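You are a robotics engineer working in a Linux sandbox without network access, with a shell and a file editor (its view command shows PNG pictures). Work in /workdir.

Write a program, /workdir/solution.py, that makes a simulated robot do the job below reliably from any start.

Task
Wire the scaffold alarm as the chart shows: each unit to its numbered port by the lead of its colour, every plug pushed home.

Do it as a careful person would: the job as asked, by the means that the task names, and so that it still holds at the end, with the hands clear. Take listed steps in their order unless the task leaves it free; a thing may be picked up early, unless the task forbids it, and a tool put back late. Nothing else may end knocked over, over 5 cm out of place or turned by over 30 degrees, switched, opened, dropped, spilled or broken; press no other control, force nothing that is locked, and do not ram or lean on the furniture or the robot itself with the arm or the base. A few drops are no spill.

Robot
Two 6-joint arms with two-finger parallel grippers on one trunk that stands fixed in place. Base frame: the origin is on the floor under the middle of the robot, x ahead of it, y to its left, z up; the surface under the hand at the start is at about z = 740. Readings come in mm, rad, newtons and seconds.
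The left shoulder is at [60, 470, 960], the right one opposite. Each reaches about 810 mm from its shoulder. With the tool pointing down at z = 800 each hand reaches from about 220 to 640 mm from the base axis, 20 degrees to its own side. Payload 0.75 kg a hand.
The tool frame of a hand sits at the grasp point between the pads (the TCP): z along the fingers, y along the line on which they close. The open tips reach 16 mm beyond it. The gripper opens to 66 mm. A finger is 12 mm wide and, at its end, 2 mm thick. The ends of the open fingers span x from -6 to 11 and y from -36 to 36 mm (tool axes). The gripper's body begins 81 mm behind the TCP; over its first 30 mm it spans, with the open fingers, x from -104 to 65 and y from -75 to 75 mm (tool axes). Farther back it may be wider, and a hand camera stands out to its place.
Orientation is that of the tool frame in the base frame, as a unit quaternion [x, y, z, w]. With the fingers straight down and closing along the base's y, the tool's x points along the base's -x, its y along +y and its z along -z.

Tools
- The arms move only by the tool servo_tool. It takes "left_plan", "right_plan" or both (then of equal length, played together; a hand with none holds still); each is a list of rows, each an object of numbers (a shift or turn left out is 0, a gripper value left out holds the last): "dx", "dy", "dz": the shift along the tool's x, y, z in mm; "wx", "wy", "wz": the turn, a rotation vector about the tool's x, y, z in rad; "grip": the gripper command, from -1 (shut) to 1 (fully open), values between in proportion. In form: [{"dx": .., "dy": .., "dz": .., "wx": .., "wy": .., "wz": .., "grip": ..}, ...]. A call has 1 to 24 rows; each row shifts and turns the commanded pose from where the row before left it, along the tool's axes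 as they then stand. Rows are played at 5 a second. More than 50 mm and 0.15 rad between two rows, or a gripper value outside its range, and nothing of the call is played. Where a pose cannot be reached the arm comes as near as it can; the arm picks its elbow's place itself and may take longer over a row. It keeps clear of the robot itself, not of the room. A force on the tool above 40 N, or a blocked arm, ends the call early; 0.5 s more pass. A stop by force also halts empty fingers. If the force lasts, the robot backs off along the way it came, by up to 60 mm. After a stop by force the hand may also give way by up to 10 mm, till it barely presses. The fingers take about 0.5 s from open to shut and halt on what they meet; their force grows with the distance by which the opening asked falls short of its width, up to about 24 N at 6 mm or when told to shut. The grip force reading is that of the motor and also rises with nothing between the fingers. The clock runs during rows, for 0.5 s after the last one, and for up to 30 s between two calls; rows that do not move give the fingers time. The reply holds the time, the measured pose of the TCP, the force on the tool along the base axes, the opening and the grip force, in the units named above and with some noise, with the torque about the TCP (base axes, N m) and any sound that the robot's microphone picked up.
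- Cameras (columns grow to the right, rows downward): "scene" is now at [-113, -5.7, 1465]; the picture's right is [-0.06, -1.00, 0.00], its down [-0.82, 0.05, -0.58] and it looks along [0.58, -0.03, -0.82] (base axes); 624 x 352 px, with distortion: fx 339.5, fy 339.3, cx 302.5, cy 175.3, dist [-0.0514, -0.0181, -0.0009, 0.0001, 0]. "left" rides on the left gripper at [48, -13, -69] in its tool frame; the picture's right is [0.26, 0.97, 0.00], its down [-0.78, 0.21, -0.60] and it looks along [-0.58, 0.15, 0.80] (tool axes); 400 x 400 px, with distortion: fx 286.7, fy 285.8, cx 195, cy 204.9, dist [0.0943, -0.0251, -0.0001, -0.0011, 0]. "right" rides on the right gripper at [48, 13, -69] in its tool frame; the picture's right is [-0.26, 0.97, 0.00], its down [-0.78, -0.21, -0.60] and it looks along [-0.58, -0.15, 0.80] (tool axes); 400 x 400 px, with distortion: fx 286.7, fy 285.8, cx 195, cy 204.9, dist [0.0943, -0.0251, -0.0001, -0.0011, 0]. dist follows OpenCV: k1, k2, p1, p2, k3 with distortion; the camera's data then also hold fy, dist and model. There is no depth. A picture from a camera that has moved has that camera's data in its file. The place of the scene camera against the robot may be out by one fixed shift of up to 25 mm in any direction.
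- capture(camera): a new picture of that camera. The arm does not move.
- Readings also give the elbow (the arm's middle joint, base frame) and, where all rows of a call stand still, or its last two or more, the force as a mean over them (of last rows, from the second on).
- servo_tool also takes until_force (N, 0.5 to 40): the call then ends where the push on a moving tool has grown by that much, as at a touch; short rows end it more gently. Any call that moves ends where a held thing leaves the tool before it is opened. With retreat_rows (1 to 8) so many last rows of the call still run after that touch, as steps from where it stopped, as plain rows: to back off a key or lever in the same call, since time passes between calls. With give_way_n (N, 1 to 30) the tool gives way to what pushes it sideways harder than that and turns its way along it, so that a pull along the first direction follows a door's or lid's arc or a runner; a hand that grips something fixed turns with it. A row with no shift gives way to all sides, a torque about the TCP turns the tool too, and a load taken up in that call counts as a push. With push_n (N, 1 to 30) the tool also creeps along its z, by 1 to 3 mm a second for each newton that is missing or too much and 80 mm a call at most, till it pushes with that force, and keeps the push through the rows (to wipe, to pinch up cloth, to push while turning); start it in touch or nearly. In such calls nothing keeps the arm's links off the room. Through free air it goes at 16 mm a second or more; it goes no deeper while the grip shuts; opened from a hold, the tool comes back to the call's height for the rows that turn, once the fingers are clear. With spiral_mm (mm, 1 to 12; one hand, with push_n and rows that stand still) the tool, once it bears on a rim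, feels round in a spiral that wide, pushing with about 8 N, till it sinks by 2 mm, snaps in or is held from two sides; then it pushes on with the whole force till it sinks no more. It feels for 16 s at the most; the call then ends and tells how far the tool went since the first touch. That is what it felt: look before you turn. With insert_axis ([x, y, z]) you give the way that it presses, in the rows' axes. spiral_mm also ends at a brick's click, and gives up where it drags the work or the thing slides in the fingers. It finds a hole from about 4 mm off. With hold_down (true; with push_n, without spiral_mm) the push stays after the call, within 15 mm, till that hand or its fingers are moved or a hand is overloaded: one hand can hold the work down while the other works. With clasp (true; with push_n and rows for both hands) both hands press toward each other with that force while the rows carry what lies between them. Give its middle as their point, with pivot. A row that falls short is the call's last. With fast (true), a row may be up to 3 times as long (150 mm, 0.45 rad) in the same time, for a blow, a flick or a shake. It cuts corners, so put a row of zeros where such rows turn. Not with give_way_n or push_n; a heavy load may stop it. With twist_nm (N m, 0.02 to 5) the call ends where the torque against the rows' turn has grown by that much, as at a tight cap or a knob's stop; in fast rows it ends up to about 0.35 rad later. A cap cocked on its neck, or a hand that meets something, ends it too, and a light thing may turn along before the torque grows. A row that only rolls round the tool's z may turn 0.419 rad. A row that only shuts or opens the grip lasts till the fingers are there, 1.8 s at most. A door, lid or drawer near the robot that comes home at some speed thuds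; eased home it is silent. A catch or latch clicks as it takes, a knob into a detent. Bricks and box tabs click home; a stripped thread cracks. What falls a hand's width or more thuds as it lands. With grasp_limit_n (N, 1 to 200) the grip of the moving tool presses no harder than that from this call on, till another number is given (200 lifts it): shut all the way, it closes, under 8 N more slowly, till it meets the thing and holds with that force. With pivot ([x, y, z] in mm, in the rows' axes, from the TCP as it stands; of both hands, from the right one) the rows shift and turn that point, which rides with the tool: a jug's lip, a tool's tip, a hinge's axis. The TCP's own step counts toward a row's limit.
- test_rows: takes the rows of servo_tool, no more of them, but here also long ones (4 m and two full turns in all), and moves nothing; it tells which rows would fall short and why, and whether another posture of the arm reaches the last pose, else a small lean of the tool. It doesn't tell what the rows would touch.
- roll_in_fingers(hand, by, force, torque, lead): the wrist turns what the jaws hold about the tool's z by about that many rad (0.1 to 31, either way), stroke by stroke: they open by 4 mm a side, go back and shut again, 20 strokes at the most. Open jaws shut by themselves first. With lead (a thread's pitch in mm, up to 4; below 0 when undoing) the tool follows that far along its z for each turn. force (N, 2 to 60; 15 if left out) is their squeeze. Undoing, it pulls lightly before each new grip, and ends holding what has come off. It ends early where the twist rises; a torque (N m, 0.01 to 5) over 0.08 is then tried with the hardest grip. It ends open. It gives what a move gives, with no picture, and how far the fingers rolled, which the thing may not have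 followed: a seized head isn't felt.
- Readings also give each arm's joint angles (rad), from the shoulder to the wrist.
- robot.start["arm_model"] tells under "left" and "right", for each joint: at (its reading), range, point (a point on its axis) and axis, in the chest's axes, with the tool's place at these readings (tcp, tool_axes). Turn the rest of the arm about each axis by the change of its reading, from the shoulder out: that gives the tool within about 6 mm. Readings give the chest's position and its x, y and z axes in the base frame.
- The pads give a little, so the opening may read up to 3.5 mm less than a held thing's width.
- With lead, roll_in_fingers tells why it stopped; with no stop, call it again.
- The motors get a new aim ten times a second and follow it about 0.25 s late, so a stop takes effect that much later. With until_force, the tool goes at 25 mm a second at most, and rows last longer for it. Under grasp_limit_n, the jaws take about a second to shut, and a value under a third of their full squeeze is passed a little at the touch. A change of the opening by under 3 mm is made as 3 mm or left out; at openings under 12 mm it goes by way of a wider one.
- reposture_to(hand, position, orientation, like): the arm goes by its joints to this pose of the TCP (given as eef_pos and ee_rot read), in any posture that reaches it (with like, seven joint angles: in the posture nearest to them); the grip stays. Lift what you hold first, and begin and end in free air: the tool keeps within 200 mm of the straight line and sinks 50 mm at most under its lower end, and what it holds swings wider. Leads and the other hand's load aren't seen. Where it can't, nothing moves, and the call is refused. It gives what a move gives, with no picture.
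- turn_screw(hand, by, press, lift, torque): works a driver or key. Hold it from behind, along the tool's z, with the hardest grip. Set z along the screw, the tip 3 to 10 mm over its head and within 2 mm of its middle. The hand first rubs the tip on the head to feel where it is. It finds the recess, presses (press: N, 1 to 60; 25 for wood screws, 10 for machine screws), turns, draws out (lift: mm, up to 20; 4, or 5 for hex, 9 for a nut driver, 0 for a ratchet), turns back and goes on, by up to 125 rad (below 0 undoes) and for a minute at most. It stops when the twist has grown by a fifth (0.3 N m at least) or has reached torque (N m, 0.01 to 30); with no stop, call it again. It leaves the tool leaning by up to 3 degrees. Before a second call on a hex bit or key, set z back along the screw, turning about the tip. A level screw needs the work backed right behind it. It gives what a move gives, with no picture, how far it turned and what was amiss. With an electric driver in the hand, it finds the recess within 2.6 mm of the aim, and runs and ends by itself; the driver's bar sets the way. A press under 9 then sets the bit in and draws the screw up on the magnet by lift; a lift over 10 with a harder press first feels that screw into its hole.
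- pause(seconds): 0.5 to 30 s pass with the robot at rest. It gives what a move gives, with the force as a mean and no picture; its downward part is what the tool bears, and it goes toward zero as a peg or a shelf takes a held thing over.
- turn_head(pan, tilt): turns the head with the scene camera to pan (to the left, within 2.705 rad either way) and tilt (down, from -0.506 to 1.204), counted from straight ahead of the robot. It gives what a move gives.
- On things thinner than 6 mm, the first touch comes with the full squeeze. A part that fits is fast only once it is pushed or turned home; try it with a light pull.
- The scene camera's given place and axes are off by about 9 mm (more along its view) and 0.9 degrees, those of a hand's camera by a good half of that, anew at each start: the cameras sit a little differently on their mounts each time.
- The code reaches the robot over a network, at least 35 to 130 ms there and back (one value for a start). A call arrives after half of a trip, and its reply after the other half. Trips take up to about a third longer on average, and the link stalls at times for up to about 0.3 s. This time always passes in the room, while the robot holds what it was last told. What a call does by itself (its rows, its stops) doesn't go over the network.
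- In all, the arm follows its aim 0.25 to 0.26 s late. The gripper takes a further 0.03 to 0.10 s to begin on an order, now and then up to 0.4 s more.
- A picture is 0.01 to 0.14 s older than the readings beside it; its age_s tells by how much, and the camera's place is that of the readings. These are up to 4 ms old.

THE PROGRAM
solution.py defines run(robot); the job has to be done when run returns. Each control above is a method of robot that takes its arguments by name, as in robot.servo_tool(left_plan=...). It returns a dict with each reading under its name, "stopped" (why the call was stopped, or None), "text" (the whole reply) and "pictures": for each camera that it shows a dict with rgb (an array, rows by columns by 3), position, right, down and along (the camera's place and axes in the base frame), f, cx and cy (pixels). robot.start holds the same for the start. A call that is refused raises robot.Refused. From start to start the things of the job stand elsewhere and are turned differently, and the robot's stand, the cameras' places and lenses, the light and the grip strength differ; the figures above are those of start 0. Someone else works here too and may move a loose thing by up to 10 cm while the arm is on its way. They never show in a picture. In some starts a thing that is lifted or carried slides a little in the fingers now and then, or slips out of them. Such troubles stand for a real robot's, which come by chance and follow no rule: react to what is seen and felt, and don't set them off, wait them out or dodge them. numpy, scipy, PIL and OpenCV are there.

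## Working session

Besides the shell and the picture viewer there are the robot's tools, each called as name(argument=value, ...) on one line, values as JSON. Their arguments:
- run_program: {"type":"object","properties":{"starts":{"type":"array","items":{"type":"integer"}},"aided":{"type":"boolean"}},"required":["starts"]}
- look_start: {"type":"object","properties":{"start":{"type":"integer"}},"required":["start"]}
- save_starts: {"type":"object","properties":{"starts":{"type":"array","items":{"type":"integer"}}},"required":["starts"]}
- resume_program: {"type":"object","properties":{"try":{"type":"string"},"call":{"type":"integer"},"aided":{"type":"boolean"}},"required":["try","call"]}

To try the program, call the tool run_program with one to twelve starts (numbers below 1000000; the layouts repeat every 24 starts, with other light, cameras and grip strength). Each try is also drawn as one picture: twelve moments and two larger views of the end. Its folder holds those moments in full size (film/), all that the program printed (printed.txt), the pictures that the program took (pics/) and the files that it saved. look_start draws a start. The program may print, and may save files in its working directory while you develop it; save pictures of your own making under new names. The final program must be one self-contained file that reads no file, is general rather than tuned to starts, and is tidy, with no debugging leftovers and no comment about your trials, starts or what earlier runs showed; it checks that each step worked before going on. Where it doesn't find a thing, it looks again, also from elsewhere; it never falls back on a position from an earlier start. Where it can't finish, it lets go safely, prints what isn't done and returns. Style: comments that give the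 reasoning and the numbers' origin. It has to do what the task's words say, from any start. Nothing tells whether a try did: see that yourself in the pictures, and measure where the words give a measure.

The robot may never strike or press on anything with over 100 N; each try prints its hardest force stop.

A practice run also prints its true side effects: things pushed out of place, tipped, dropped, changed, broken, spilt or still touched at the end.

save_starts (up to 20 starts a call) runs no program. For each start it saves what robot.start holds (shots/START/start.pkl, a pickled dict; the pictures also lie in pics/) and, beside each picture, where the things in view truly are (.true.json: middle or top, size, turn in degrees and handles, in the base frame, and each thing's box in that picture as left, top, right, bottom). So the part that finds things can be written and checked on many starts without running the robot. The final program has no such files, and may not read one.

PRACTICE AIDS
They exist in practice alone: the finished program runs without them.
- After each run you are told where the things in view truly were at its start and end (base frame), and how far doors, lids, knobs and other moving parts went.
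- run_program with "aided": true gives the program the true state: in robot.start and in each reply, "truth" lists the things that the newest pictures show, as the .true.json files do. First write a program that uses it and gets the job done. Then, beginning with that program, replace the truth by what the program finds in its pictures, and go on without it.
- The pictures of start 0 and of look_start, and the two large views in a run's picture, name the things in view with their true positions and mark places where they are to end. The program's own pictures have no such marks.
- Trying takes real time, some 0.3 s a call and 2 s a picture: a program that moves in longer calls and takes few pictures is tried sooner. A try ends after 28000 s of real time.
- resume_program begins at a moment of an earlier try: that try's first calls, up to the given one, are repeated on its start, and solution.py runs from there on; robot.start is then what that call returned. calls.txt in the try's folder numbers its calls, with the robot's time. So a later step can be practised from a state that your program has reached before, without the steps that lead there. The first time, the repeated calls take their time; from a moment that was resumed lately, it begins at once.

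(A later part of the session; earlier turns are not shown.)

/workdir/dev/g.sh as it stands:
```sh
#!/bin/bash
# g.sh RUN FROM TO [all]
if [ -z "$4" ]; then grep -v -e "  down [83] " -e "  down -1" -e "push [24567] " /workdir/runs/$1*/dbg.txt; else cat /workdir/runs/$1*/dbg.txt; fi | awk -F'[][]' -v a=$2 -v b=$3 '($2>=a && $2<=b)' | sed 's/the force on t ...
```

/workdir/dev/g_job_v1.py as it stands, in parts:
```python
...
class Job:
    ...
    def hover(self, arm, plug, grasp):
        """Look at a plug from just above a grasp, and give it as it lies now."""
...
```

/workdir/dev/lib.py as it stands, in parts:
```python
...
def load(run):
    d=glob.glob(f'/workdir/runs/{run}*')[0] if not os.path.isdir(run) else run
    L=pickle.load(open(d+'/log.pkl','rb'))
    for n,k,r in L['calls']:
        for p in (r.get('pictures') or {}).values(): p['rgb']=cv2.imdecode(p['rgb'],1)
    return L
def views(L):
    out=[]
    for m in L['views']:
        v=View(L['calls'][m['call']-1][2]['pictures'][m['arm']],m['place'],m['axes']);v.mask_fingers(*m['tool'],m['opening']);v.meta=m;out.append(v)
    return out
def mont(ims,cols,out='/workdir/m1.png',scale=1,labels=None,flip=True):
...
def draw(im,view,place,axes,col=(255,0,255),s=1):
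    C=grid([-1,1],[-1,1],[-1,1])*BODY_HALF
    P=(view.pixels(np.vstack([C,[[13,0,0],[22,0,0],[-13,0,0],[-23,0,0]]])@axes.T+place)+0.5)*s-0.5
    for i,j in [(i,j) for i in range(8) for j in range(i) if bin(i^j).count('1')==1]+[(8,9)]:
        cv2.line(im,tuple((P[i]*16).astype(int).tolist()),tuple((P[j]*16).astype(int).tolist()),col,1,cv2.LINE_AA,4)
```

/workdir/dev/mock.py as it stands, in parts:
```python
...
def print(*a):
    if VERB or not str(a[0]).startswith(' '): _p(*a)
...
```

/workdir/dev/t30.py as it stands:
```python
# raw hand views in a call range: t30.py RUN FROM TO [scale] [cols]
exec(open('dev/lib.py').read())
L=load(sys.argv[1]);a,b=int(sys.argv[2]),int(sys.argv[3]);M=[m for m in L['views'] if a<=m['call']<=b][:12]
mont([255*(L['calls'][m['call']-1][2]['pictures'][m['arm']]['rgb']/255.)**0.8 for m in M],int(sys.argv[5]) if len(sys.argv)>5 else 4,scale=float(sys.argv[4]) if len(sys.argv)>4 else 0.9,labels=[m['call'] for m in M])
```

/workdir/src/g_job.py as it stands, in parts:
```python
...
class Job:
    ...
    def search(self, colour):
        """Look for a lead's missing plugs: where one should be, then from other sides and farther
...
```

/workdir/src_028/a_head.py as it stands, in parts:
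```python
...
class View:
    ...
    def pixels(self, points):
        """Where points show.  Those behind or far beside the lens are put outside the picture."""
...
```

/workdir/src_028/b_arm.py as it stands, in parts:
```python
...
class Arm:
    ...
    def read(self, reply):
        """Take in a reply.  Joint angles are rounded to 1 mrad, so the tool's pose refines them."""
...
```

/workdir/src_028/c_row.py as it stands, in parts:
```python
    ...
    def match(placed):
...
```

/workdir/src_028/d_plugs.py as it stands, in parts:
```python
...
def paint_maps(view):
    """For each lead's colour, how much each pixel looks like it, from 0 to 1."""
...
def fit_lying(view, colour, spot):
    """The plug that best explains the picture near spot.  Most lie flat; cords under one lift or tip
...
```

View /workdir/m1.png

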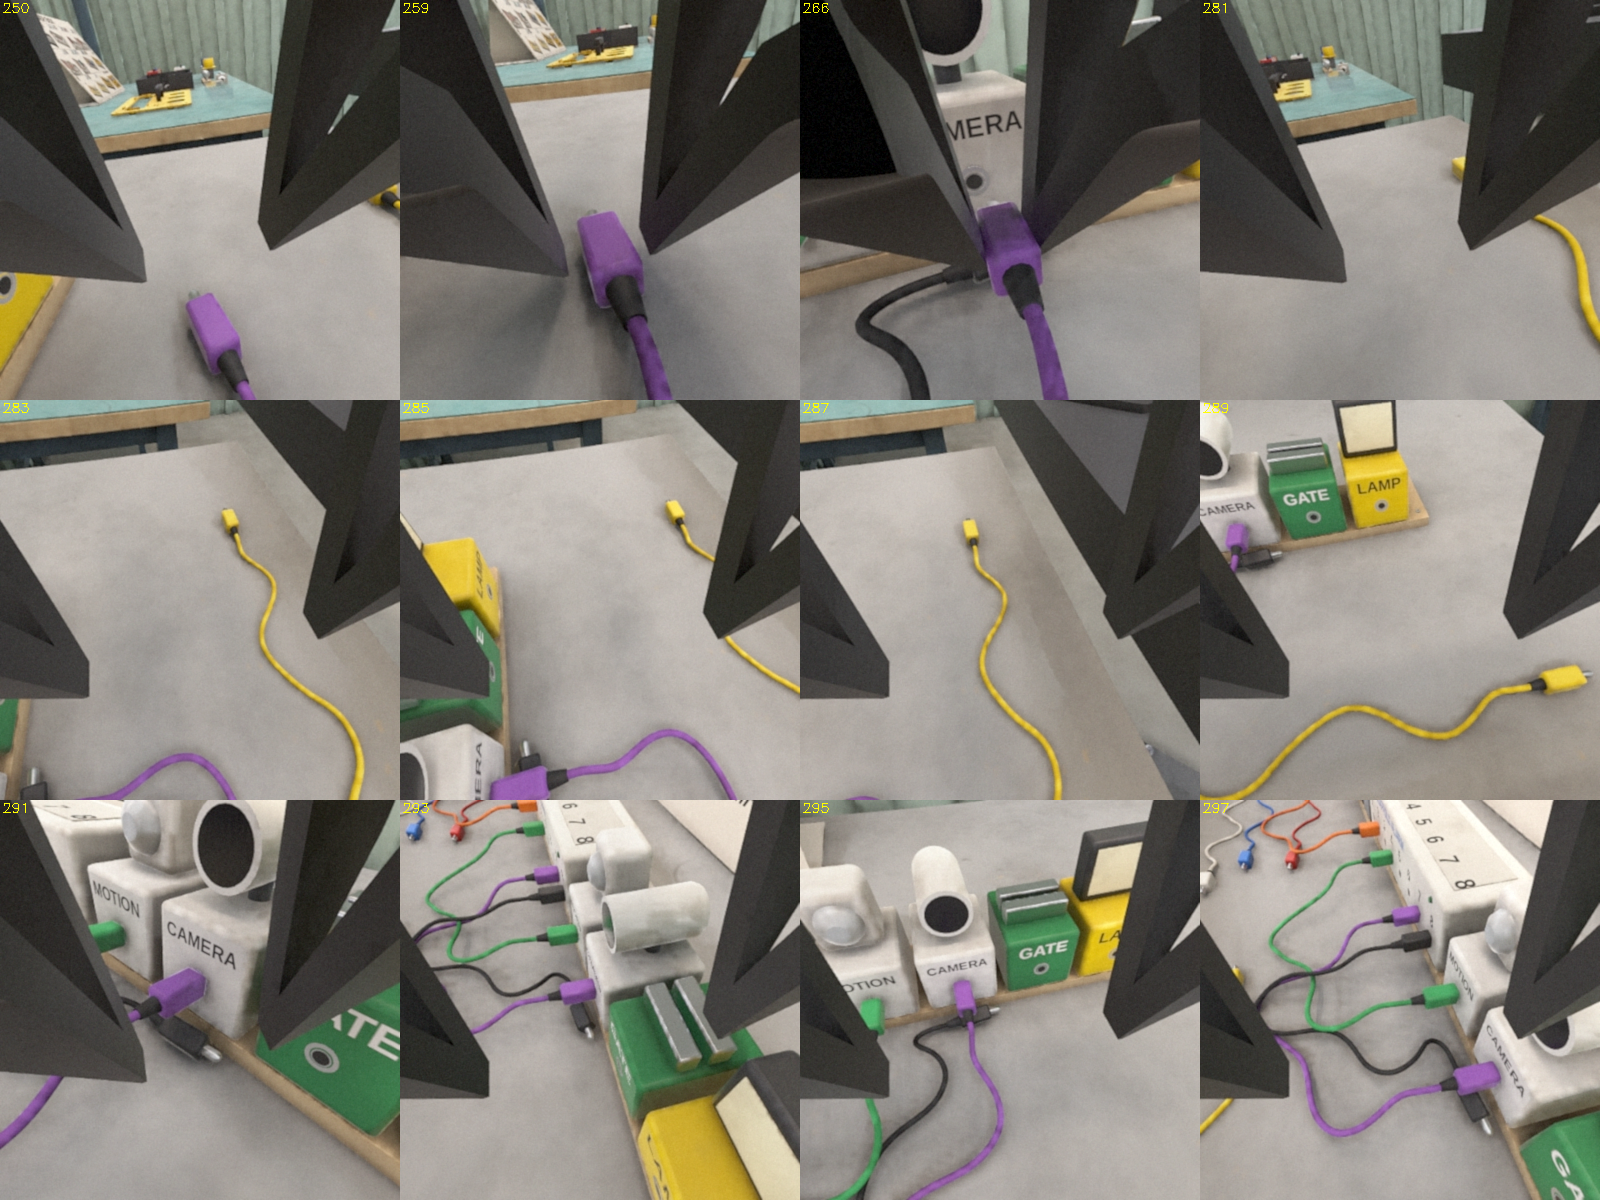

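```bash
cd /workdir; dev/g.sh 028_start983 40 50 | grep swept | cut -c1-900; dev/g.sh 028_start983 213 310 | cut -c1-170 | grep -v " work " | head -50; ls runs/028_start983/film; python3 dev/t30.py 028_start983 213 320 0.9 4
```

```text
[49] swept {'red': [([-101.0, 42.0], -90, 0.91), ([-111.0, 402.0], 96, 0.87)], 'orange': [([-27.0, 410.0], 85, 1.02), ([-59.0, 50.0], -97, 0.83)], 'wh
[213]    home [ 26. -18.]
[215] PLUG green port 4 [-156. -133.    6.] 113 0.93 right cost 1.37 ytr [113.  28.   0.] 
[218]    seen [-157.4 -136.8    6.6] 110 0.87 [ 0.   -0.02  1.  ]
[219]    landing -3.0 21.0
[221]    above 17 [-0.   0.7 16.7]
[225]    width 12.0 F [-2. -4. 10.]
[228]    held 12.0 pin [-0.1  1.3 -0.5] pitch -1 0.63 grip [-1.8 -1.3  2.8]
[231]    near (0, 1) [-2.4 -0.  -1.3] slant 0
[234]    near (0, 1) [-2.2 -0.1 -1.8] slant 0
[237]    near (0, 1) [-2.5 -0.6 -0.6] slant 0
[247]    jammed [29. 30.]
[257]    held 12.0 pin [-1.4  0.8  2.7] pitch 5 0.64 grip [-0.4 -2.1  2.2]
[260]    near (0, 1) [-2.7  0.3 -0.9] slant 0
[263]    near (0, 1) [-2.1 -0.1 -1.2] slant 0
[266]    near (0, 1) [-2.6 -0.1  0.3] slant 0
[277]    jammed [24. 30.]
[283]    held 12.0 pin [-0.9 -0.6  3.2] pitch 8 0.63 grip [ 0.6 -1.6  1.9]
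[286]    near (0, 3) [-2.9 -0.9 -1.5] slant 4
[289]    near (0, 3) [-1.6  1.   1.8] slant 4
[300]    jammed [20. 36.]
[304] Trying again: the green plug didn't go into port 4
[306]    put down [-165.  -59.    9.]
[308] PLUG red BATTERY [-111.  404.    7.] 96 0.9 left cost 0.68 ytr [96. 24.  0.] 
00_0s.png
01_48s.png
02_108s.png
03_175s.png
04_286s.png
05_449s.png
06_690s.png
07_856s.png
08_1060s.png
09_1323s.png
10_1631s.png
11_1955s.png
```

View /workdir/m1.png

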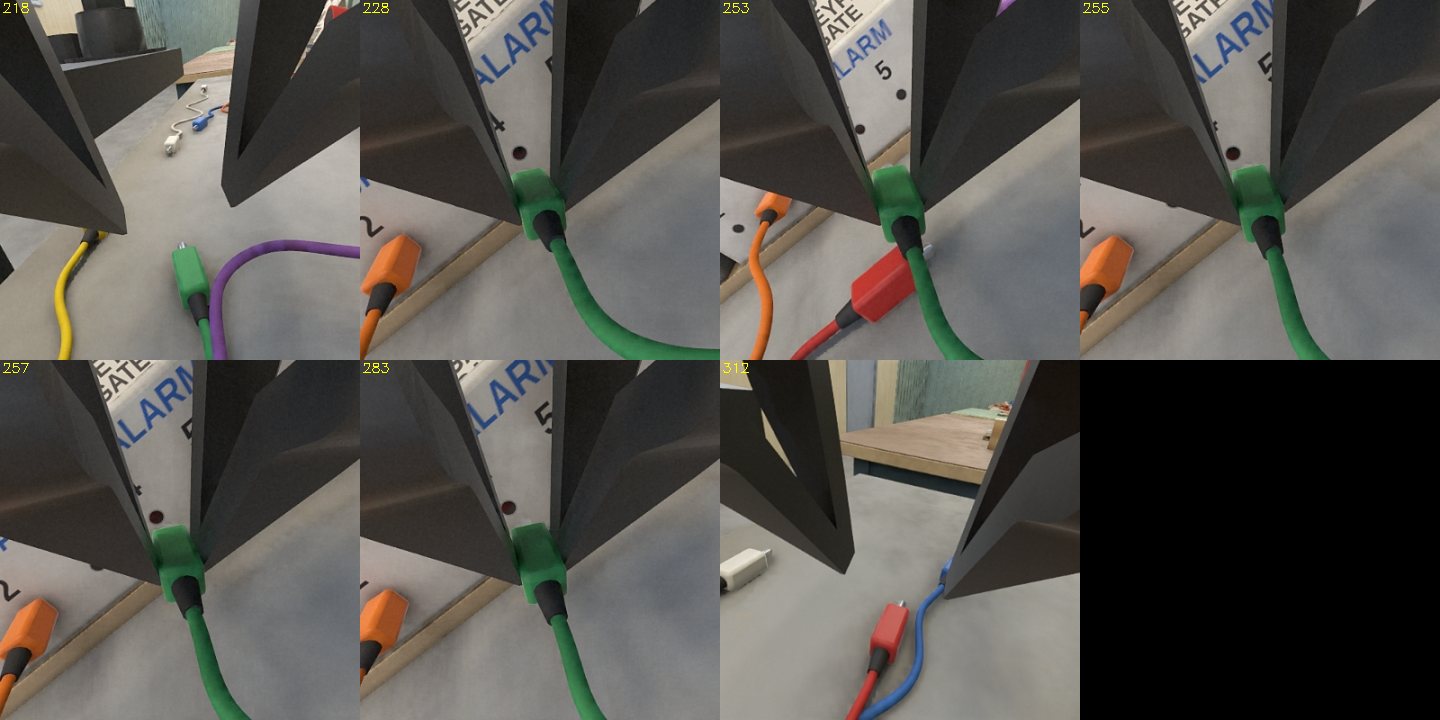

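```bash
cd /workdir; dev/g.sh 028_start983 236 308 all | cut -c1-150 | grep -E "work|jam|put" | head -48; python3 - <<'E'
from PIL import Image
ims=[Image.open(f'/workdir/runs/028_start983/film/{n}.png') for n in ('05_449s','06_690s')]
print(ims[0].size)
W,H=ims[0].size
out=Image.new('RGB',(1500,900))
for i,im in enumerate(ims):
    c=im.crop((int(W*.1),int(H*.4),int(W*.9),int(H*.82))).resize((1500,445),Image.LANCZOS)
    out.paste(c,(0,450*i))
out.save('/workdir/m1.png')
E
```

```text
[238]    work 0 0 [ 0.3 18.5 36. ] [ -9. -17.   4.]  
[239]    work 3 0 [ 2.4 18.5 35.9] [-15. -19.   7.]  
[240]    work 7 0 [ 4.2 18.8 36. ] [-14.  -8.   5.]  
[241]    work 12 0 [ 5.4 18.7 35.9] [-23. -16.   6.]  
[242]    work 18 0 [ 6.2 19.2 35.6] [-18.   5.   6.]  
[243]    work 22 7 [ 6.3 19.1 35.4] [-28. -12.   3.]  
[244]    work 24 11 [ 6.8 19.6 35. ] [-26.  -3.   3.]  
[245]    work 29 11 [ 6.2 19.9 35.6] [ 3.  4. -1.]  stopped
[246]    work 29 14 [ 6.6 20.2 35.1] [-1. -0.  4.]  stopped
[247]    jammed [29. 30.]
[248]    work -8 0 [ 6.2 20.  35.2] [18. 16. -1.]  
[249]    work -15 7 [-31.2  38.5  30.4] [2. 9. 1.]  
[267]    work 0 0 [-0.  19.8 36.8] [-11. -16.   3.]  
[268]    work 3 0 [ 2.  19.9 36.8] [-11. -11.   4.]  
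[269]    work 7 0 [ 2.6 19.7 36.7] [-15.  -9.   3.]  
[270]    work 12 0 [ 4.  19.4 36.6] [-21. -11.   2.]  
[271]    work 18 0 [ 4.6 19.5 36.8] [-21.  -4.   2.]  
[272]    work 22 7 [ 5.4 19.8 36.5] [-32. -17.   3.]  
[273]    work 24 11 [ 5.4 20.4 35.9] [3. 3. 5.]  stopped
[274]    work 29 11 [ 5.8 20.6 35.3] [-0. -1.  4.]  stopped
[275]    work 29 14 [ 6.1 20.7 34.8] [4. 8. 4.]  stopped
[276]    work 35 11 [ 6.3 20.7 34.8] [-1.  1.  4.]  stopped
[277]    jammed [24. 30.]
[278]    work -8 0 [ 5.9 20.5 35.1] [17. 10. -0.]  
[279]    work -15 7 [ 5.5 20.8 35.2] [18. -1. -0.]  
[280]    work -22 10 [-56.7  46.   23.3] [-2. -5.  1.]  
[290]    work 0 0 [ 1.2 19.  36.3] [-14. -18.   5.]  
[291]    work 3 0 [ 1.8 18.9 36.5] [-12. -12.   4.]  
[292]    work 7 0 [ 3.1 18.9 36.5] [-12.  -8.   6.]  
[293]    work 12 0 [ 3.4 19.5 35.3] [-17.  -5.   2.]  
[294]    work 18 0 [ 4.  19.6 35.2] [-27. -11.   3.]  
[295]    work 22 7 [ 4.6 19.4 35.2] [-31. -13.   3.]  
[296]    work 24 11 [ 4.6 20.3 34.6] [6. 8. 4.]  stopped
[297]    work 29 11 [ 4.9 20.5 34.2] [-4. -6.  4.]  stopped
[298]    work 29 14 [ 5.2 20.8 33.6] [-4. -6.  4.]  stopped
[299]    work 35 11 [ 5.  20.6 33.7] [-2. -4.  2.]  stopped
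[300]    jammed [20. 36.]
[301]    work -8 0 [ 4.9 20.6 33.9] [16. 10.  1.]  
[302]    work -15 7 [-36.6  39.   26.5] [-1. -1.  1.]  
[306]    put down [-165.  -59.    9.]
(640, 400)
```

View /workdir/m1.png

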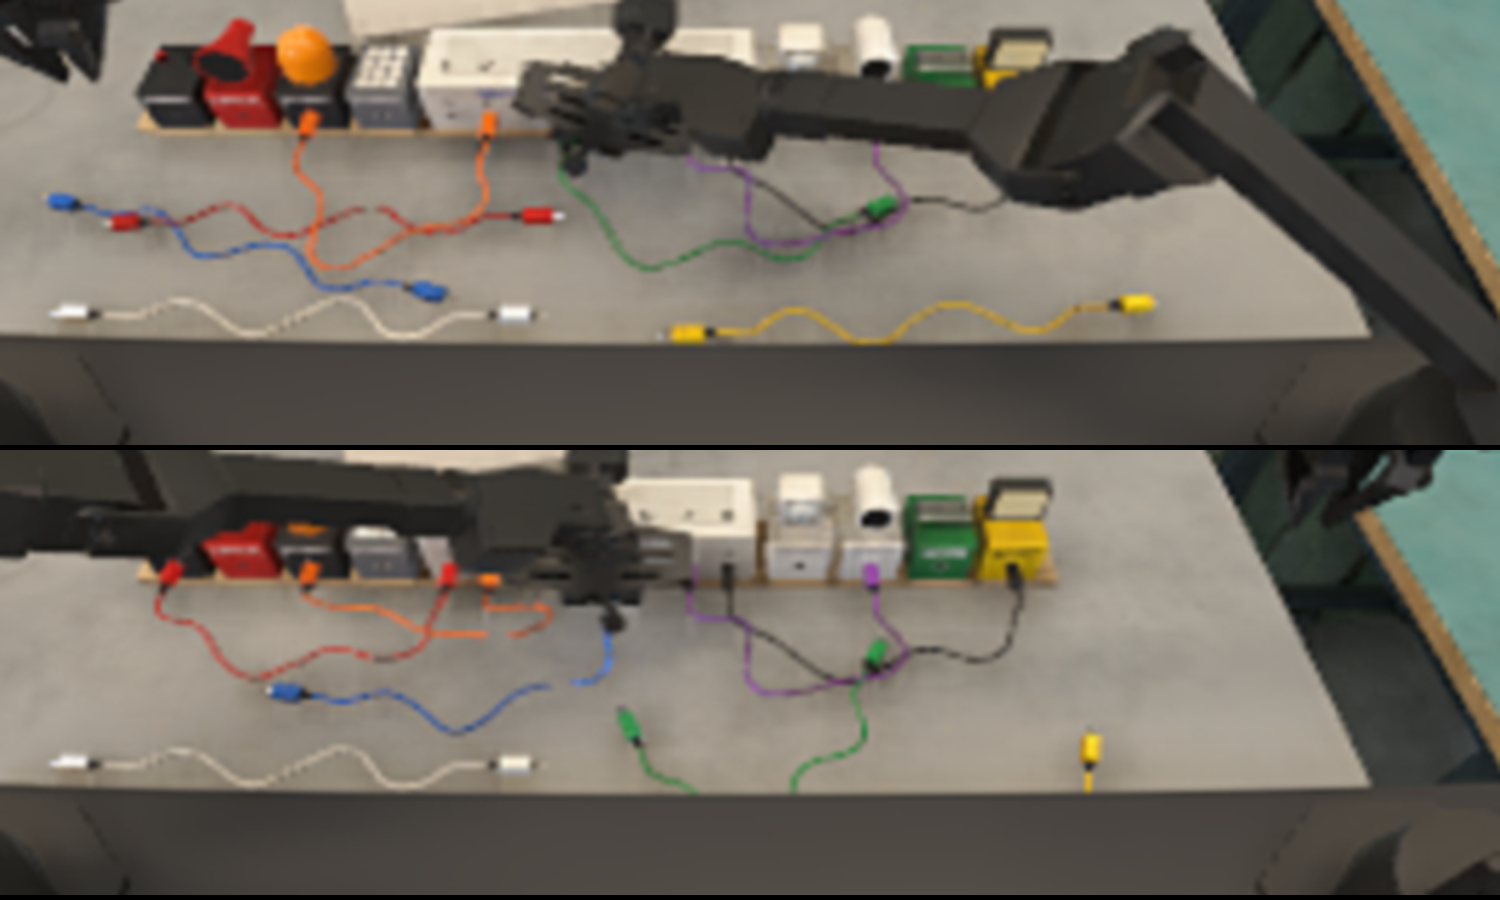

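```bash
cd /workdir; python3 dev/t27.py 028 | grep -E "^runs|>>|jam|slid|misj|!|STAGE|DRAG" | grep -v "All sixteen" | cut -c1-260 | awk '/start982/{exit} {print}'; for r in runs/028_start9{60,61,62,65,68,70,73,76,78,79}; do echo $r $(grep -c boot $r/dbg.txt); grep boot $r/dbg.txt; done
```

```text
runs/028_start960
 276 red BATTERY l (-31,373,7) 91 c3.4 s-180 t20 r8 STAGE | L0 w11.9 put-85. 385.   8.
 292 blu port 5  l (-31,160,6) -51 c3.1 s0 t20 r8 STAGE | L-15 w11.9 put-119.   98.   11.
runs/028_start961
 274 gre port 4  r (-151,-49,7) 90 c2.8 s0 t20 r0 STAGE | w12.0 put-164.  -21.    7.
runs/028_start962
 274 bla LAMP    r (-93,-424,7) -86 c0.6 s0 t24 r0 | w11.9 held(-6,-0,2) g(2,1) held(-1,1,3) g(-5,9) miss@7 held(-0,-0,0) g(-5,9) miss@7 held(0,1,2) g(-6,9) miss@7 held(-0,0,0) g(-5,9) miss@7 held(-0,0,0) g(-5,9) miss@7 held(-0,0,0) g(-5,9) miss@7 held(0,0,0) 
 380 bla port 8  r (-130,-104,7) 84 c0.7 s0 t20 r8 | w11.9 held(-1,-1,-1) g(-0,2) slid@22!!!! held(4,-4,-5) g(-5,4) home@18
runs/028_start965
 248 red BATTERY l (-131,406,6) 80 c0.3 s0 t24 r0 | L3 >> [262] the fingers didn't get down beside the red plug
 264 red BATTERY l (-131,404,7) 79 c0.6 s0 t24 r-8 | L0 >> [272] the fingers didn't get down beside the red plug
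 274 red BATTERY l (-131,402,7) 80 c0.6 s0 t28 r0 | L-12 >> [282] the fingers didn't get down beside the red plug
 373 bla LAMP    r (-104,-322,6) -78 c0.6 s0 t24 r0 | w11.8 held(2,1,2) g(-5,-7) held(13,1,-8) g(-25,-10) >> [397] the black plug sits badly in the fingers
runs/028_start968
  75 bla port 8  r (-104,-131,6) 99 c0.2 s0 t24 r0 | L-12 w11.9 held(0,-2,-3) g(-4,3) slid@24!!! held(1,6,10) g(-6,2) miss@7 held(0,0,0) g(-6,2) home@22
 305 gre port 4  r (-143,-124,7) 93 c1.2 s0 t32 r0 | L-15 w11.9 back >> [327] stopped in row 4 (right hand): the force on the tool p
runs/028_start970
 127 ora port 2  l (-63,51,6) -47 c0.7 s0 t28 r0 | w11.8 held(-1,0,2) g(-0,2) home@18!
 264 bla LAMP    r (-146,-422,6) -95 c0.5 s0 t24 r0 | w11.8 back held(9,0,-9) g(-12,-9) miss@7 held(0,-0,-1) g(-12,-9) miss@7 held(-0,-0,-1) g(-11,-9) miss@7 held(-0,-0,-1) g(-11,-9) miss@7 held(0,-0,0) g(-11,-8) miss@7 held(0,-0,-1) g(-11,-8) miss@7 held(0,-1
runs/028_start973
 269 blu port 5  l (-162,97,7) -90 c1.6 s0 t32 r-8 | w11.9 >> [281] stopped in row 5 (left hand): the force on the tool pa
 put-76.  28.   7. >> [287] Another view is needed: the left hand did not get wher
runs/028_start976
  49 gre port 4  r (-30,-138,7) 84 c4.7 s-27 t24 r-16 | L9 w12.6 held(2,1,0) g(-0,8) home@24!
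 165 pur port 7  r (-87,-199,6) -85 c0.2 s0 t24 r0 | L-9 w11.9 back held(1,0,0) g(-7,6) home@22 >> [258] the purple plug can't be taken where it lies
 411 whi port 3  l (-192,133,7) -100 c0.5 s0 t28 r0 | L6 w11.9 held(-1,-0,0) g(1,2) home@22!
 476 blu port 5  l (-190,15,7) -98 c1.7 s0 t36 r0 | w11.9 held(-2,-2,-2) g(-0,3) home@12!
 534 yel port 6  r (-179,-50,7) 89 c0.7 s0 t24 r0 | w11.9 held(-0,0,1) g(-2,3) home@22!
runs/028_start978
 219 bla LAMP    r (-134,-364,6) -89 c0.7 s0 t24 r0 | L-12 >> [228] the fingers didn't get down beside the black plug
 230 bla LAMP    r (-134,-364,7) -87 c0.6 s0 t24 r0 | L-6 >> [237] stopped in row 3 (right hand): the force on the tool p
 270 bla LAMP    r (-129,-361,6) -57 c0.9 s0 t32 r-8 | L-27 w11.9 held(13,6,-1) g(-19,-5) >> [291] the black plug sits badly in the fingers
 298 bla LAMP    r (-162,-353,7) -79 c1.0 s0 t28 r-8 | L0 w11.9 held(0,1,1) g(-1,2) slid@24!! held(-2,1,2) g(1,3) miss@7 held(-0,0,0) g(1,2) home@22
 390 gre MOTION  r (-155,-267,6) -88 c0.3 s0 t24 r0 | w11.9 held(1,1,4) g(-5,4) home@29!!
 425 whi port 3  l (-196,118,8) -95 c1.1 s0 t20 r-8 | w11.9 held(-1,0,2) g(1,3) home@18!
 475 blu port 5  r (-230,21,6) -103 c2.3 s0 t24 r-24 | w12.1 held(4,2,5) g(-7,10) home@29!
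runs/028_start979
 336 gre port 4  r (-147,-124,8) 97 c2.9 s0 t20 r0 STAGE | w12.0 put-160.  -63.   10.
 382 gre MOTION  r (-81,-334,8) -79 c0.2 s0 t24 r0 | L0 w12.0 held(-0,-3,-7) g(0,1) slid@24! held(-3,-0,3) g(3,2) miss@7 held(1,2,2) g(2,1) jamm@29!!!! held(0,1,1) g(2,0) jamm@35!!!! held(-2,3,8) g(4,0) home@18
runs/028_start960 0
runs/028_start961 0
runs/028_start962 0
runs/028_start965 0
runs/028_start968 0
runs/028_start970 0
runs/028_start973 3
[571]    boot BEACON left [20.  6.] 5.5
[603]    boot port 2 left [24.  0.] 5.2
[637]    boot port 4 left [36. -6.] 6.1
runs/028_start976 0
runs/028_start978 0
runs/028_start979 0
```

```bash
cd /workdir; cat dev/t37.py dev/t26.py; for r in 962 965 970 978; do echo $r; python3 - <<E
exec(open('dev/lib.py').read())
L=load('028_start$r')
print([m['call'] for m in L['views'] if m.get('held') and m['held'][0]=='black' and m['socket']=='LAMP'])
E
done
```

```text
# lying fits with overlay: t37.py RUN COLOUR 'calls' [least]
exec(open('dev/lib.py').read())
L=load(sys.argv[1]);V=views(L);want=eval(sys.argv[3]);col=sys.argv[2];ims=[];lab=[]
for v in V:
    if v.meta['call'] in want:
        v.paint=paint_maps(v)
        for p in find_lying(v,col,float(sys.argv[4]) if len(sys.argv)>4 else 0.55):
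            print(v.meta['call'],p.place.round(1),round(np.degrees(p.yaw)),'pitch',round(np.degrees(p.pitch)),'roll',round(np.degrees(p.roll)),round(float(p.likeness),2))
            im=cv2.resize(np.clip(v.rgb,0,255).astype(np.uint8),None,fx=2,fy=2,interpolation=cv2.INTER_CUBIC);im=(255*(im/255.)**0.7).astype(np.uint8)
            draw(im,v,p.place,p.axes,(0,255,255),2);u=v.pixels(p.place[None])[0].astype(int)*2+120
            im=cv2.copyMakeBorder(im,120,120,120,120,0)
            ims.append(im[u[1]-120:u[1]+120,u[0]-120:u[0]+120]);lab.append(f"{v.meta['call']} {p.likeness:.2f}")
mont(ims,6,labels=lab)
# held views with overlay: t26.py RUN 'calls'
exec(open('dev/lib.py').read())
L=load(sys.argv[1]);V=views(L);want=eval(sys.argv[2]);ims=[];lab=[]
for v in V:
    m=v.meta
    if 'held' in m and m['call'] in want:
        P,R=m['tool'];c,p,a=m['held']
        im=cv2.resize(np.clip(v.rgb,0,255).astype(np.uint8),None,fx=3,fy=3,interpolation=cv2.INTER_CUBIC)
        im=(255*(im/255.)**0.7).astype(np.uint8)
        raw=im.copy()
        draw(im,v,P+R@p,R@a,(0,255,255),3);ims+=[raw[200:800,380:780],im[200:800,380:780]];lab+=[f"{c} {m['call']}",'']
mont(ims,min(len(ims),6),scale=0.65,labels=lab)
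962
[287, 296, 305, 314, 323, 335, 344, 353, 362, 432]
965
[388, 397, 449]
970
[280, 295, 304, 313, 322, 331, 340, 349, 421]
978
[291, 311, 332, 341]
```

```bash
cd /workdir; cat > dev/t63.py <<'E'
# held views of several runs: t63.py run:call run:call ...
exec(open('dev/lib.py').read())
ims=[];lab=[];C={}
for a in sys.argv[1:]:
    r,c=a.split(':');c=int(c)
    if r not in C: C[r]=views(load(r))
    for v in C[r]:
        m=v.meta
        if 'held' in m and m['call']==c:
            P,R=m['tool'];cc,p,ax=m['held']
            im=cv2.resize(np.clip(v.rgb,0,255).astype(np.uint8),None,fx=3,fy=3,interpolation=cv2.INTER_CUBIC)
            im=(255*(im/255.)**0.55).astype(np.uint8)
            raw=im.copy()
            draw(im,v,P+R@m['guess'][0],R@m['guess'][1],(255,0,255),3)
            draw(im,v,P+R@p,R@ax,(0,255,255),3);ims+=[raw[300:900,380:780],im[300:900,380:780]];lab+=[f"{r[-3:]} {m['call']}",'']
mont(ims,min(len(ims),6),scale=0.65,labels=lab)
E
python3 dev/t63.py 028_start962:287 028_start962:296 028_start965:388 028_start965:397 028_start970:280 028_start978:291; for r in 962:274:298 965:373:398 970:264:296 978:270:292; do IFS=: read a b c <<< $r; dev/g.sh 028_start$a $b $c all | cut -c1-140 | grep -v -E "above|down" ; echo; done
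```

```text
[274] PLUG black LAMP [ -93. -424.    7.] -86 0.7 right cost 0.55 ytr [-86.  24.   0.] 
[276]    seen [ -92.3 -425.8   10.7] -81 0.74 [0.33 0.21 0.92]
[277]    landing -3.0 21.0
[284]    width 11.9 F [-1. -1.  1.]
[287]    held 11.9 pin [-5.5 -0.1 -0.3] pitch 2 0.73 grip [1.7 0.1 0.8]
[290]    near (0, 1) [-8.4  3.8 -2.1] slant 0
[291]    work 0 0 [  -8.1 -380.4   31.2] [-20.  -2.   8.]  
[292]    work 3 0 [  -7.8 -380.    30.5] [-29.  -0.   9.]  
[293]    work 7 0 [  -7.6 -380.1   30.2] [-36.  -0.  10.]  
[294]    misjudged [18. 30.]
[296]    held 11.9 pin [-1.4  0.8  0.7] pitch 3 0.7 grip [-5.2  1.   9.3]

[373] PLUG black LAMP [-104. -322.    6.] -78 0.65 right cost 0.59 ytr [-78.  24.   0.] 
[376]    seen [-103.8 -312.2   15.6] -73 0.72 [-0.03  0.15  0.99]
[377]    landing -3.0 21.0
[385]    width 11.8 F [-1. -1. -1.]
[388]    held 11.8 pin [1.8 0.3 1.4] pitch 2 0.69 grip [-5.3 -0.3 -7.2]
[391]    near (0, 1) [-7.3  1.1 -2.5] slant 0
[392]    work 0 0 [  -7.2 -385.    31.3] [-24.  -2.   8.]  
[393]    work 3 0 [  -6.7 -385.7   29.6] [-30.  -2.   7.]  
[394]    work 7 0 [  -6.4 -385.8   28.5] [-35.  -3.   6.]  
[395]    misjudged [ 22. -24.]
[397]    held 11.8 pin [13.3  0.4  0.7] pitch -8 0.82 grip [-24.9   0.5 -10. ]
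[397] Trying again: the black plug sits badly in the fingers

[264] PLUG black LAMP [-146. -422.    6.] -95 0.84 right cost 0.52 ytr [-95.  24.   0.] 
[267]    seen [-144.9 -414.7   13.4] -93 0.75 [ 0.3  -0.05  0.95]
[268]    landing -3.0 21.0
[275]    width 11.8 F [-1.  0.  3.]
[276]    drawn back 11.8
[280]    held 11.8 pin [8.7 0.2 0. ] pitch -9 0.82 grip [-11.6  -0.2  -9. ]
[283]    near (0, 1) [-3.2  1.9  0.8] slant 0
[286]    near (0, 1) [-2.9  1.1 -0.4] slant 0
[289]    near (0, 1) [-1.7 -0.2  1.3] slant 0
[290]    work 0 0 [   1.  -384.7   36.4] [-10.   1.   5.]  
[291]    work 3 0 [   1.2 -384.6   36. ] [-17.   0.   7.]  
[292]    work 7 0 [   1.3 -384.5   35.5] [-25.   2.   8.]  
[293]    missed [29. 30.]
[295]    held 11.8 pin [ 0.   0.  -0.4] pitch -1 0.78 grip [-11.5  -0.2  -9.1]

[270]    search black [-133.3 -364.    -1.6] 0.62 [([-129.0, -361.0], -57, 0.73)]
[270] PLUG black LAMP [-129. -361.    6.] -57 0.73 right cost 0.92 ytr [-57.  32.  -8.] 
[272]    seen [-130.4 -359.1    7.2] -57 0.74 [0.07 0.04 1.  ]
[273]    landing -27.0 21.0
[282]    slid in [-0.7  1.   3.7] [-1.  2. -6.]
[288]    width 11.9 F [-4. -3.  3.]
[291]    held 11.9 pin [12.6  0.2  6.3] pitch -1 0.8 grip [-18.8  -0.2  -4.6]
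[291] Trying again: the black plug sits badly in the fingers
```

View /workdir/m1.png

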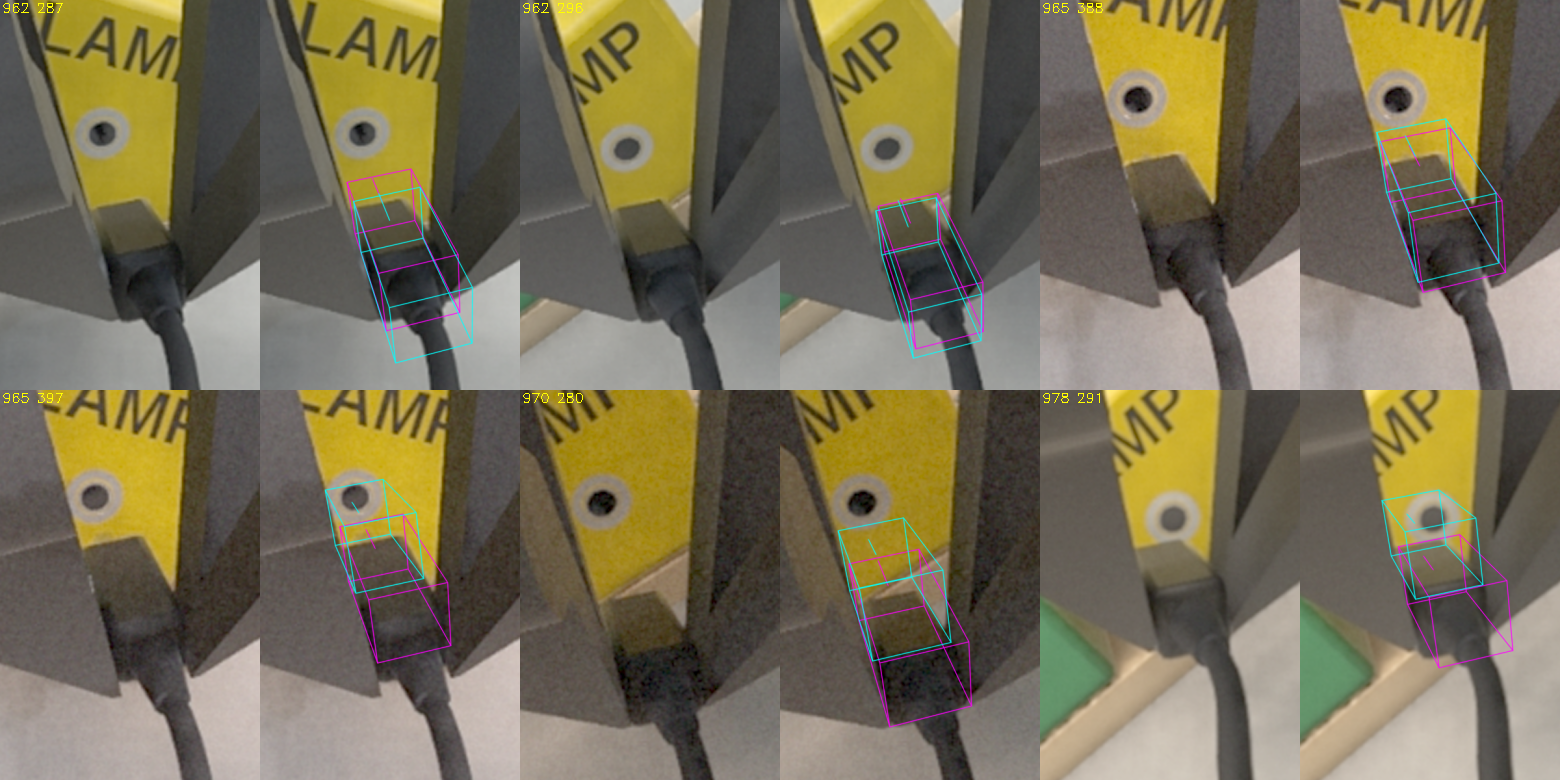

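```bash
cd /workdir; cat > dev/t64.py <<'E'
# all black hover sightings that came out raised
exec(open('dev/lib.py').read())
import re,glob
ims=[];lab=[];n=0
for d in sorted(glob.glob('runs/02[468]_*')):
    T=open(d+'/dbg.txt').read().split('\n');want=[]
    for i,l in enumerate(T):
        m=re.match(r'\[(\d+)\]    seen \[(.*?)\] (-?\d+) ([\d.]+)',l)
        if m:
            col=[x for x in T[max(i-3,0):i] if 'PLUG' in x][-1].split()[2]
            if col=='black':
                n+=1;p=np.array(m[2].split(),float)
                if p[2]>9.5: want.append((int(m[1]),p))
    if not want: continue
    V=views(load(d[5:]))
    for c,p0 in want:
        v=[v for v in V if v.meta['call']==c][0];v.paint=paint_maps(v)
        p=fit_lying(v,'black',p0)
        if p is None: continue
        im=cv2.resize(np.clip(v.rgb,0,255).astype(np.uint8),None,fx=2,fy=2,interpolation=cv2.INTER_CUBIC);im=(255*(im/255.)**0.7).astype(np.uint8)
        raw=im.copy();draw(im,v,p.place,p.axes,(0,255,255),2);u=v.pixels(p.place[None])[0].astype(int)*2+130
        for x in (raw,im):
            x=cv2.copyMakeBorder(x,130,130,130,130,0);ims.append(x[u[1]-130:u[1]+130,u[0]-130:u[0]+130])
        lab+=[f"{d[-3:]} {c} z{p0[2]:.0f}",f"z{p.place[2]:.0f} {p.likeness:.2f}"]
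print(n,len(ims)//2)
mont(ims[:36],6,labels=lab)
E
python3 dev/t64.py; ls dev | tr '\n' ' '; head -3 dev/t4[0-8].py dev/t3[0-9].py | grep -E "^#|==>" | paste - - | cut -c1-150
```

```text
101 24
a1.py a2.py a3.py a4.py a5.py a6.py a7.py a8.py a9.py arm0.py base.py black.pkl cand.py e1.py e2.py e3.py e4.py e5.py e6.py e7.py e8.py free.pkl g.sh g_job_v1.py held.pkl held2.pkl insp.pkl lib.py mkinsp.py mock.py mont.py p1.py p2.py rows.npy sfm.py snap.py t1.py t10.py t11.py t12.py t13.py t14.py t15.py t16.py t17.py t18.py t19.py t2.py t20.py t21.py t22.py t23.py t24.py t25.py t26.py t27.py t28.py t29.py t3.py t30.py t31.py t32.py t33.py t34.py t35.py t36.py t37.py t38.py t39.py t4.py t40.py t41.py t42.py t43.py t44.py t45.py t46.py t47.py t48.py t49.py t5.py t50.py t51.py t52.py t53.py t54.py t55.py t56.py t57.py t58.py t59.py t6.py t60.py t61.py t62.py t63.py t64.py t7.py t8.py t9.py wrap.py x1.py x2.py x3.py ==> dev/t40.py <==	# label candidates by agreement between views; show doubtful ones
==> dev/t41.py <==	==> dev/t42.py <==
==> dev/t43.py <==	# auto-label the black candidates
==> dev/t44.py <==	# t44.py PATCH 'params' OUT : refit all labelled black candidates
==> dev/t45.py <==	==> dev/t46.py <==
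==> dev/t47.py <==	==> dev/t48.py <==
==> dev/t30.py <==	# raw hand views in a call range: t30.py RUN FROM TO [scale] [cols]
==> dev/t31.py <==	==> dev/t32.py <==
# per push: pin estimate at each force step	==> dev/t33.py <==
# collect held views into one pickle	==> dev/t34.py <==
==> dev/t35.py <==	==> dev/t36.py <==
==> dev/t37.py <==	# lying fits with overlay: t37.py RUN COLOUR 'calls' [least]
==> dev/t38.py <==	# collect all non-held views into a compact pickle
==> dev/t39.py <==	# candidates of a colour in all views: t39.py COLOUR PART OUT [patchfile]
```

View /workdir/m1.png

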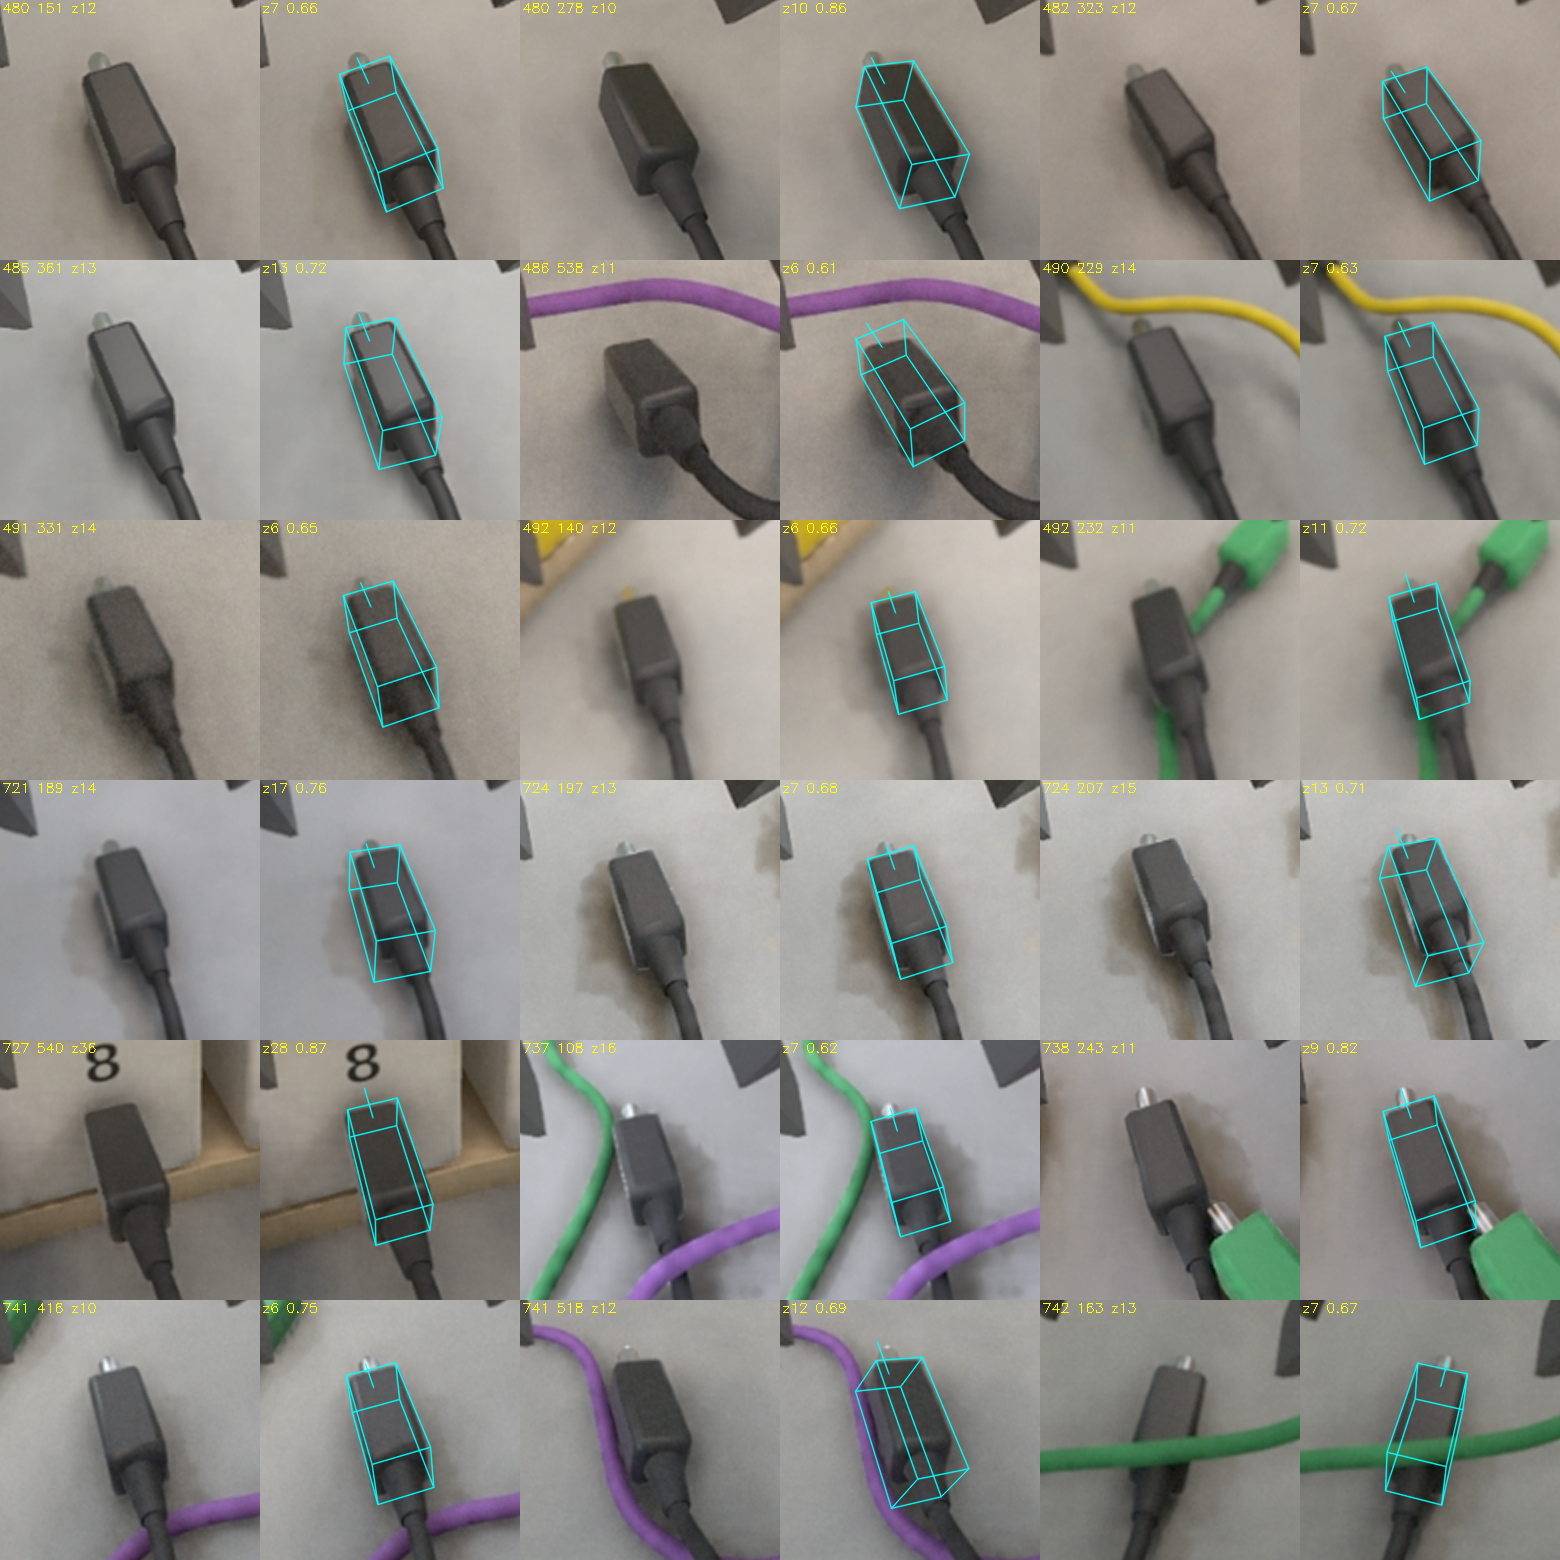

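```bash
cd /workdir; cat dev/lib.py; cat > dev/t65.py <<'E'
# collect hover views (024,026,028) with the plug as seen -> dev/hover.pkl
exec(open('dev/lib.py').read())
import re,glob,pickle
out=[]
for d in sorted(glob.glob('runs/02[468]_*')):
    T=open(d+'/dbg.txt').read().split('\n');want=[]
    for i,l in enumerate(T):
        m=re.match(r'\[(\d+)\]    seen \[(.*?)\] (-?\d+) ([\d.]+)',l)
        if m:
            pl=[x for x in T[max(i-12,0):i] if 'PLUG' in x][-1]
            col=pl.split()[2];p0=np.array(re.search(r' \[(.*?)\]',pl)[1].split(),float)
            want.append((int(m[1]),col,np.array(m[2].split(),float),p0))
    V={v.meta['call']:v for v in views(load(d[5:]))}
    for c,col,p,p0 in want:
        v=V[c]
        out.append(dict(run=d[-3:],call=c,colour=col,seen=p,before=p0,rgb=cv2.imencode('.png',v.rgb.astype(np.uint8))[1],clear=cv2.imencode('.png',(v.clear*255).astype(np.uint8))[1],
                        focal=v.focal,centre=v.centre,lens=v.lens,place=v.place,axes=v.axes))
pickle.dump(out,open('dev/hover.pkl','wb'));print(len(out))
from collections import Counter
n=Counter(o['colour'] for o in out);r=Counter(o['colour'] for o in out if 9.5<o['seen'][2]<30)
print({c:(r[c],n[c]) for c in n})
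E
time python3 dev/t65.py
```

```text
import glob,pickle,numpy as np,time,sys,os
np.set_printoptions(precision=2,suppress=True,linewidth=170)
exec(''.join(open(f).read() for f in sorted(glob.glob('/workdir/src/*.py'))))
def load(run):
    d=glob.glob(f'/workdir/runs/{run}*')[0] if not os.path.isdir(run) else run
    L=pickle.load(open(d+'/log.pkl','rb'))
    for n,k,r in L['calls']:
        for p in (r.get('pictures') or {}).values(): p['rgb']=cv2.imdecode(p['rgb'],1)
    return L
def views(L):
    out=[]
    for m in L['views']:
        v=View(L['calls'][m['call']-1][2]['pictures'][m['arm']],m['place'],m['axes']);v.mask_fingers(*m['tool'],m['opening']);v.meta=m;out.append(v)
    return out
def mont(ims,cols,out='/workdir/m1.png',scale=1,labels=None,flip=True):
    R=[]
    for i,im in enumerate(ims):
        im=np.clip(im,0,255).astype(np.uint8)
        if im.ndim==2: im=np.dstack([im]*3)
        im=im[...,::-1].copy()
        if flip: im=im[::-1,::-1].copy()
        if scale!=1: im=cv2.resize(im,None,fx=scale,fy=scale,interpolation=cv2.INTER_CUBIC if scale>1 else cv2.INTER_AREA)
        if labels is not None: cv2.putText(im,str(labels[i]),(2,12),0,0.45,(0,255,255),1)
        R.append(im)
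    H=max(i.shape[0] for i in R);W=max(i.shape[1] for i in R)
    M=np.zeros(((len(R)+cols-1)//cols*H,cols*W,3),np.uint8)
    for k,i in enumerate(R): M[k//cols*H:k//cols*H+i.shape[0],k%cols*W:k%cols*W+i.shape[1]]=i
    cv2.imwrite(out,M)
def draw(im,view,place,axes,col=(255,0,255),s=1):
    C=grid([-1,1],[-1,1],[-1,1])*BODY_HALF
    P=(view.pixels(np.vstack([C,[[13,0,0],[22,0,0],[-13,0,0],[-23,0,0]]])@axes.T+place)+0.5)*s-0.5
    for i,j in [(i,j) for i in range(8) for j in range(i) if bin(i^j).count('1')==1]+[(8,9)]:
        cv2.line(im,tuple((P[i]*16).astype(int).tolist()),tuple((P[j]*16).astype(int).tolist()),col,1,cv2.LINE_AA,4)
676
{'red': (0, 81), 'purple': (4, 82), 'black': (23, 101), 'orange': (1, 78), 'blue': (0, 80), 'green': (9, 104), 'yellow': (0, 75), 'white': (1, 75)}
real	0m46.979s
user	0m41.987s
sys	0m3.651s
```

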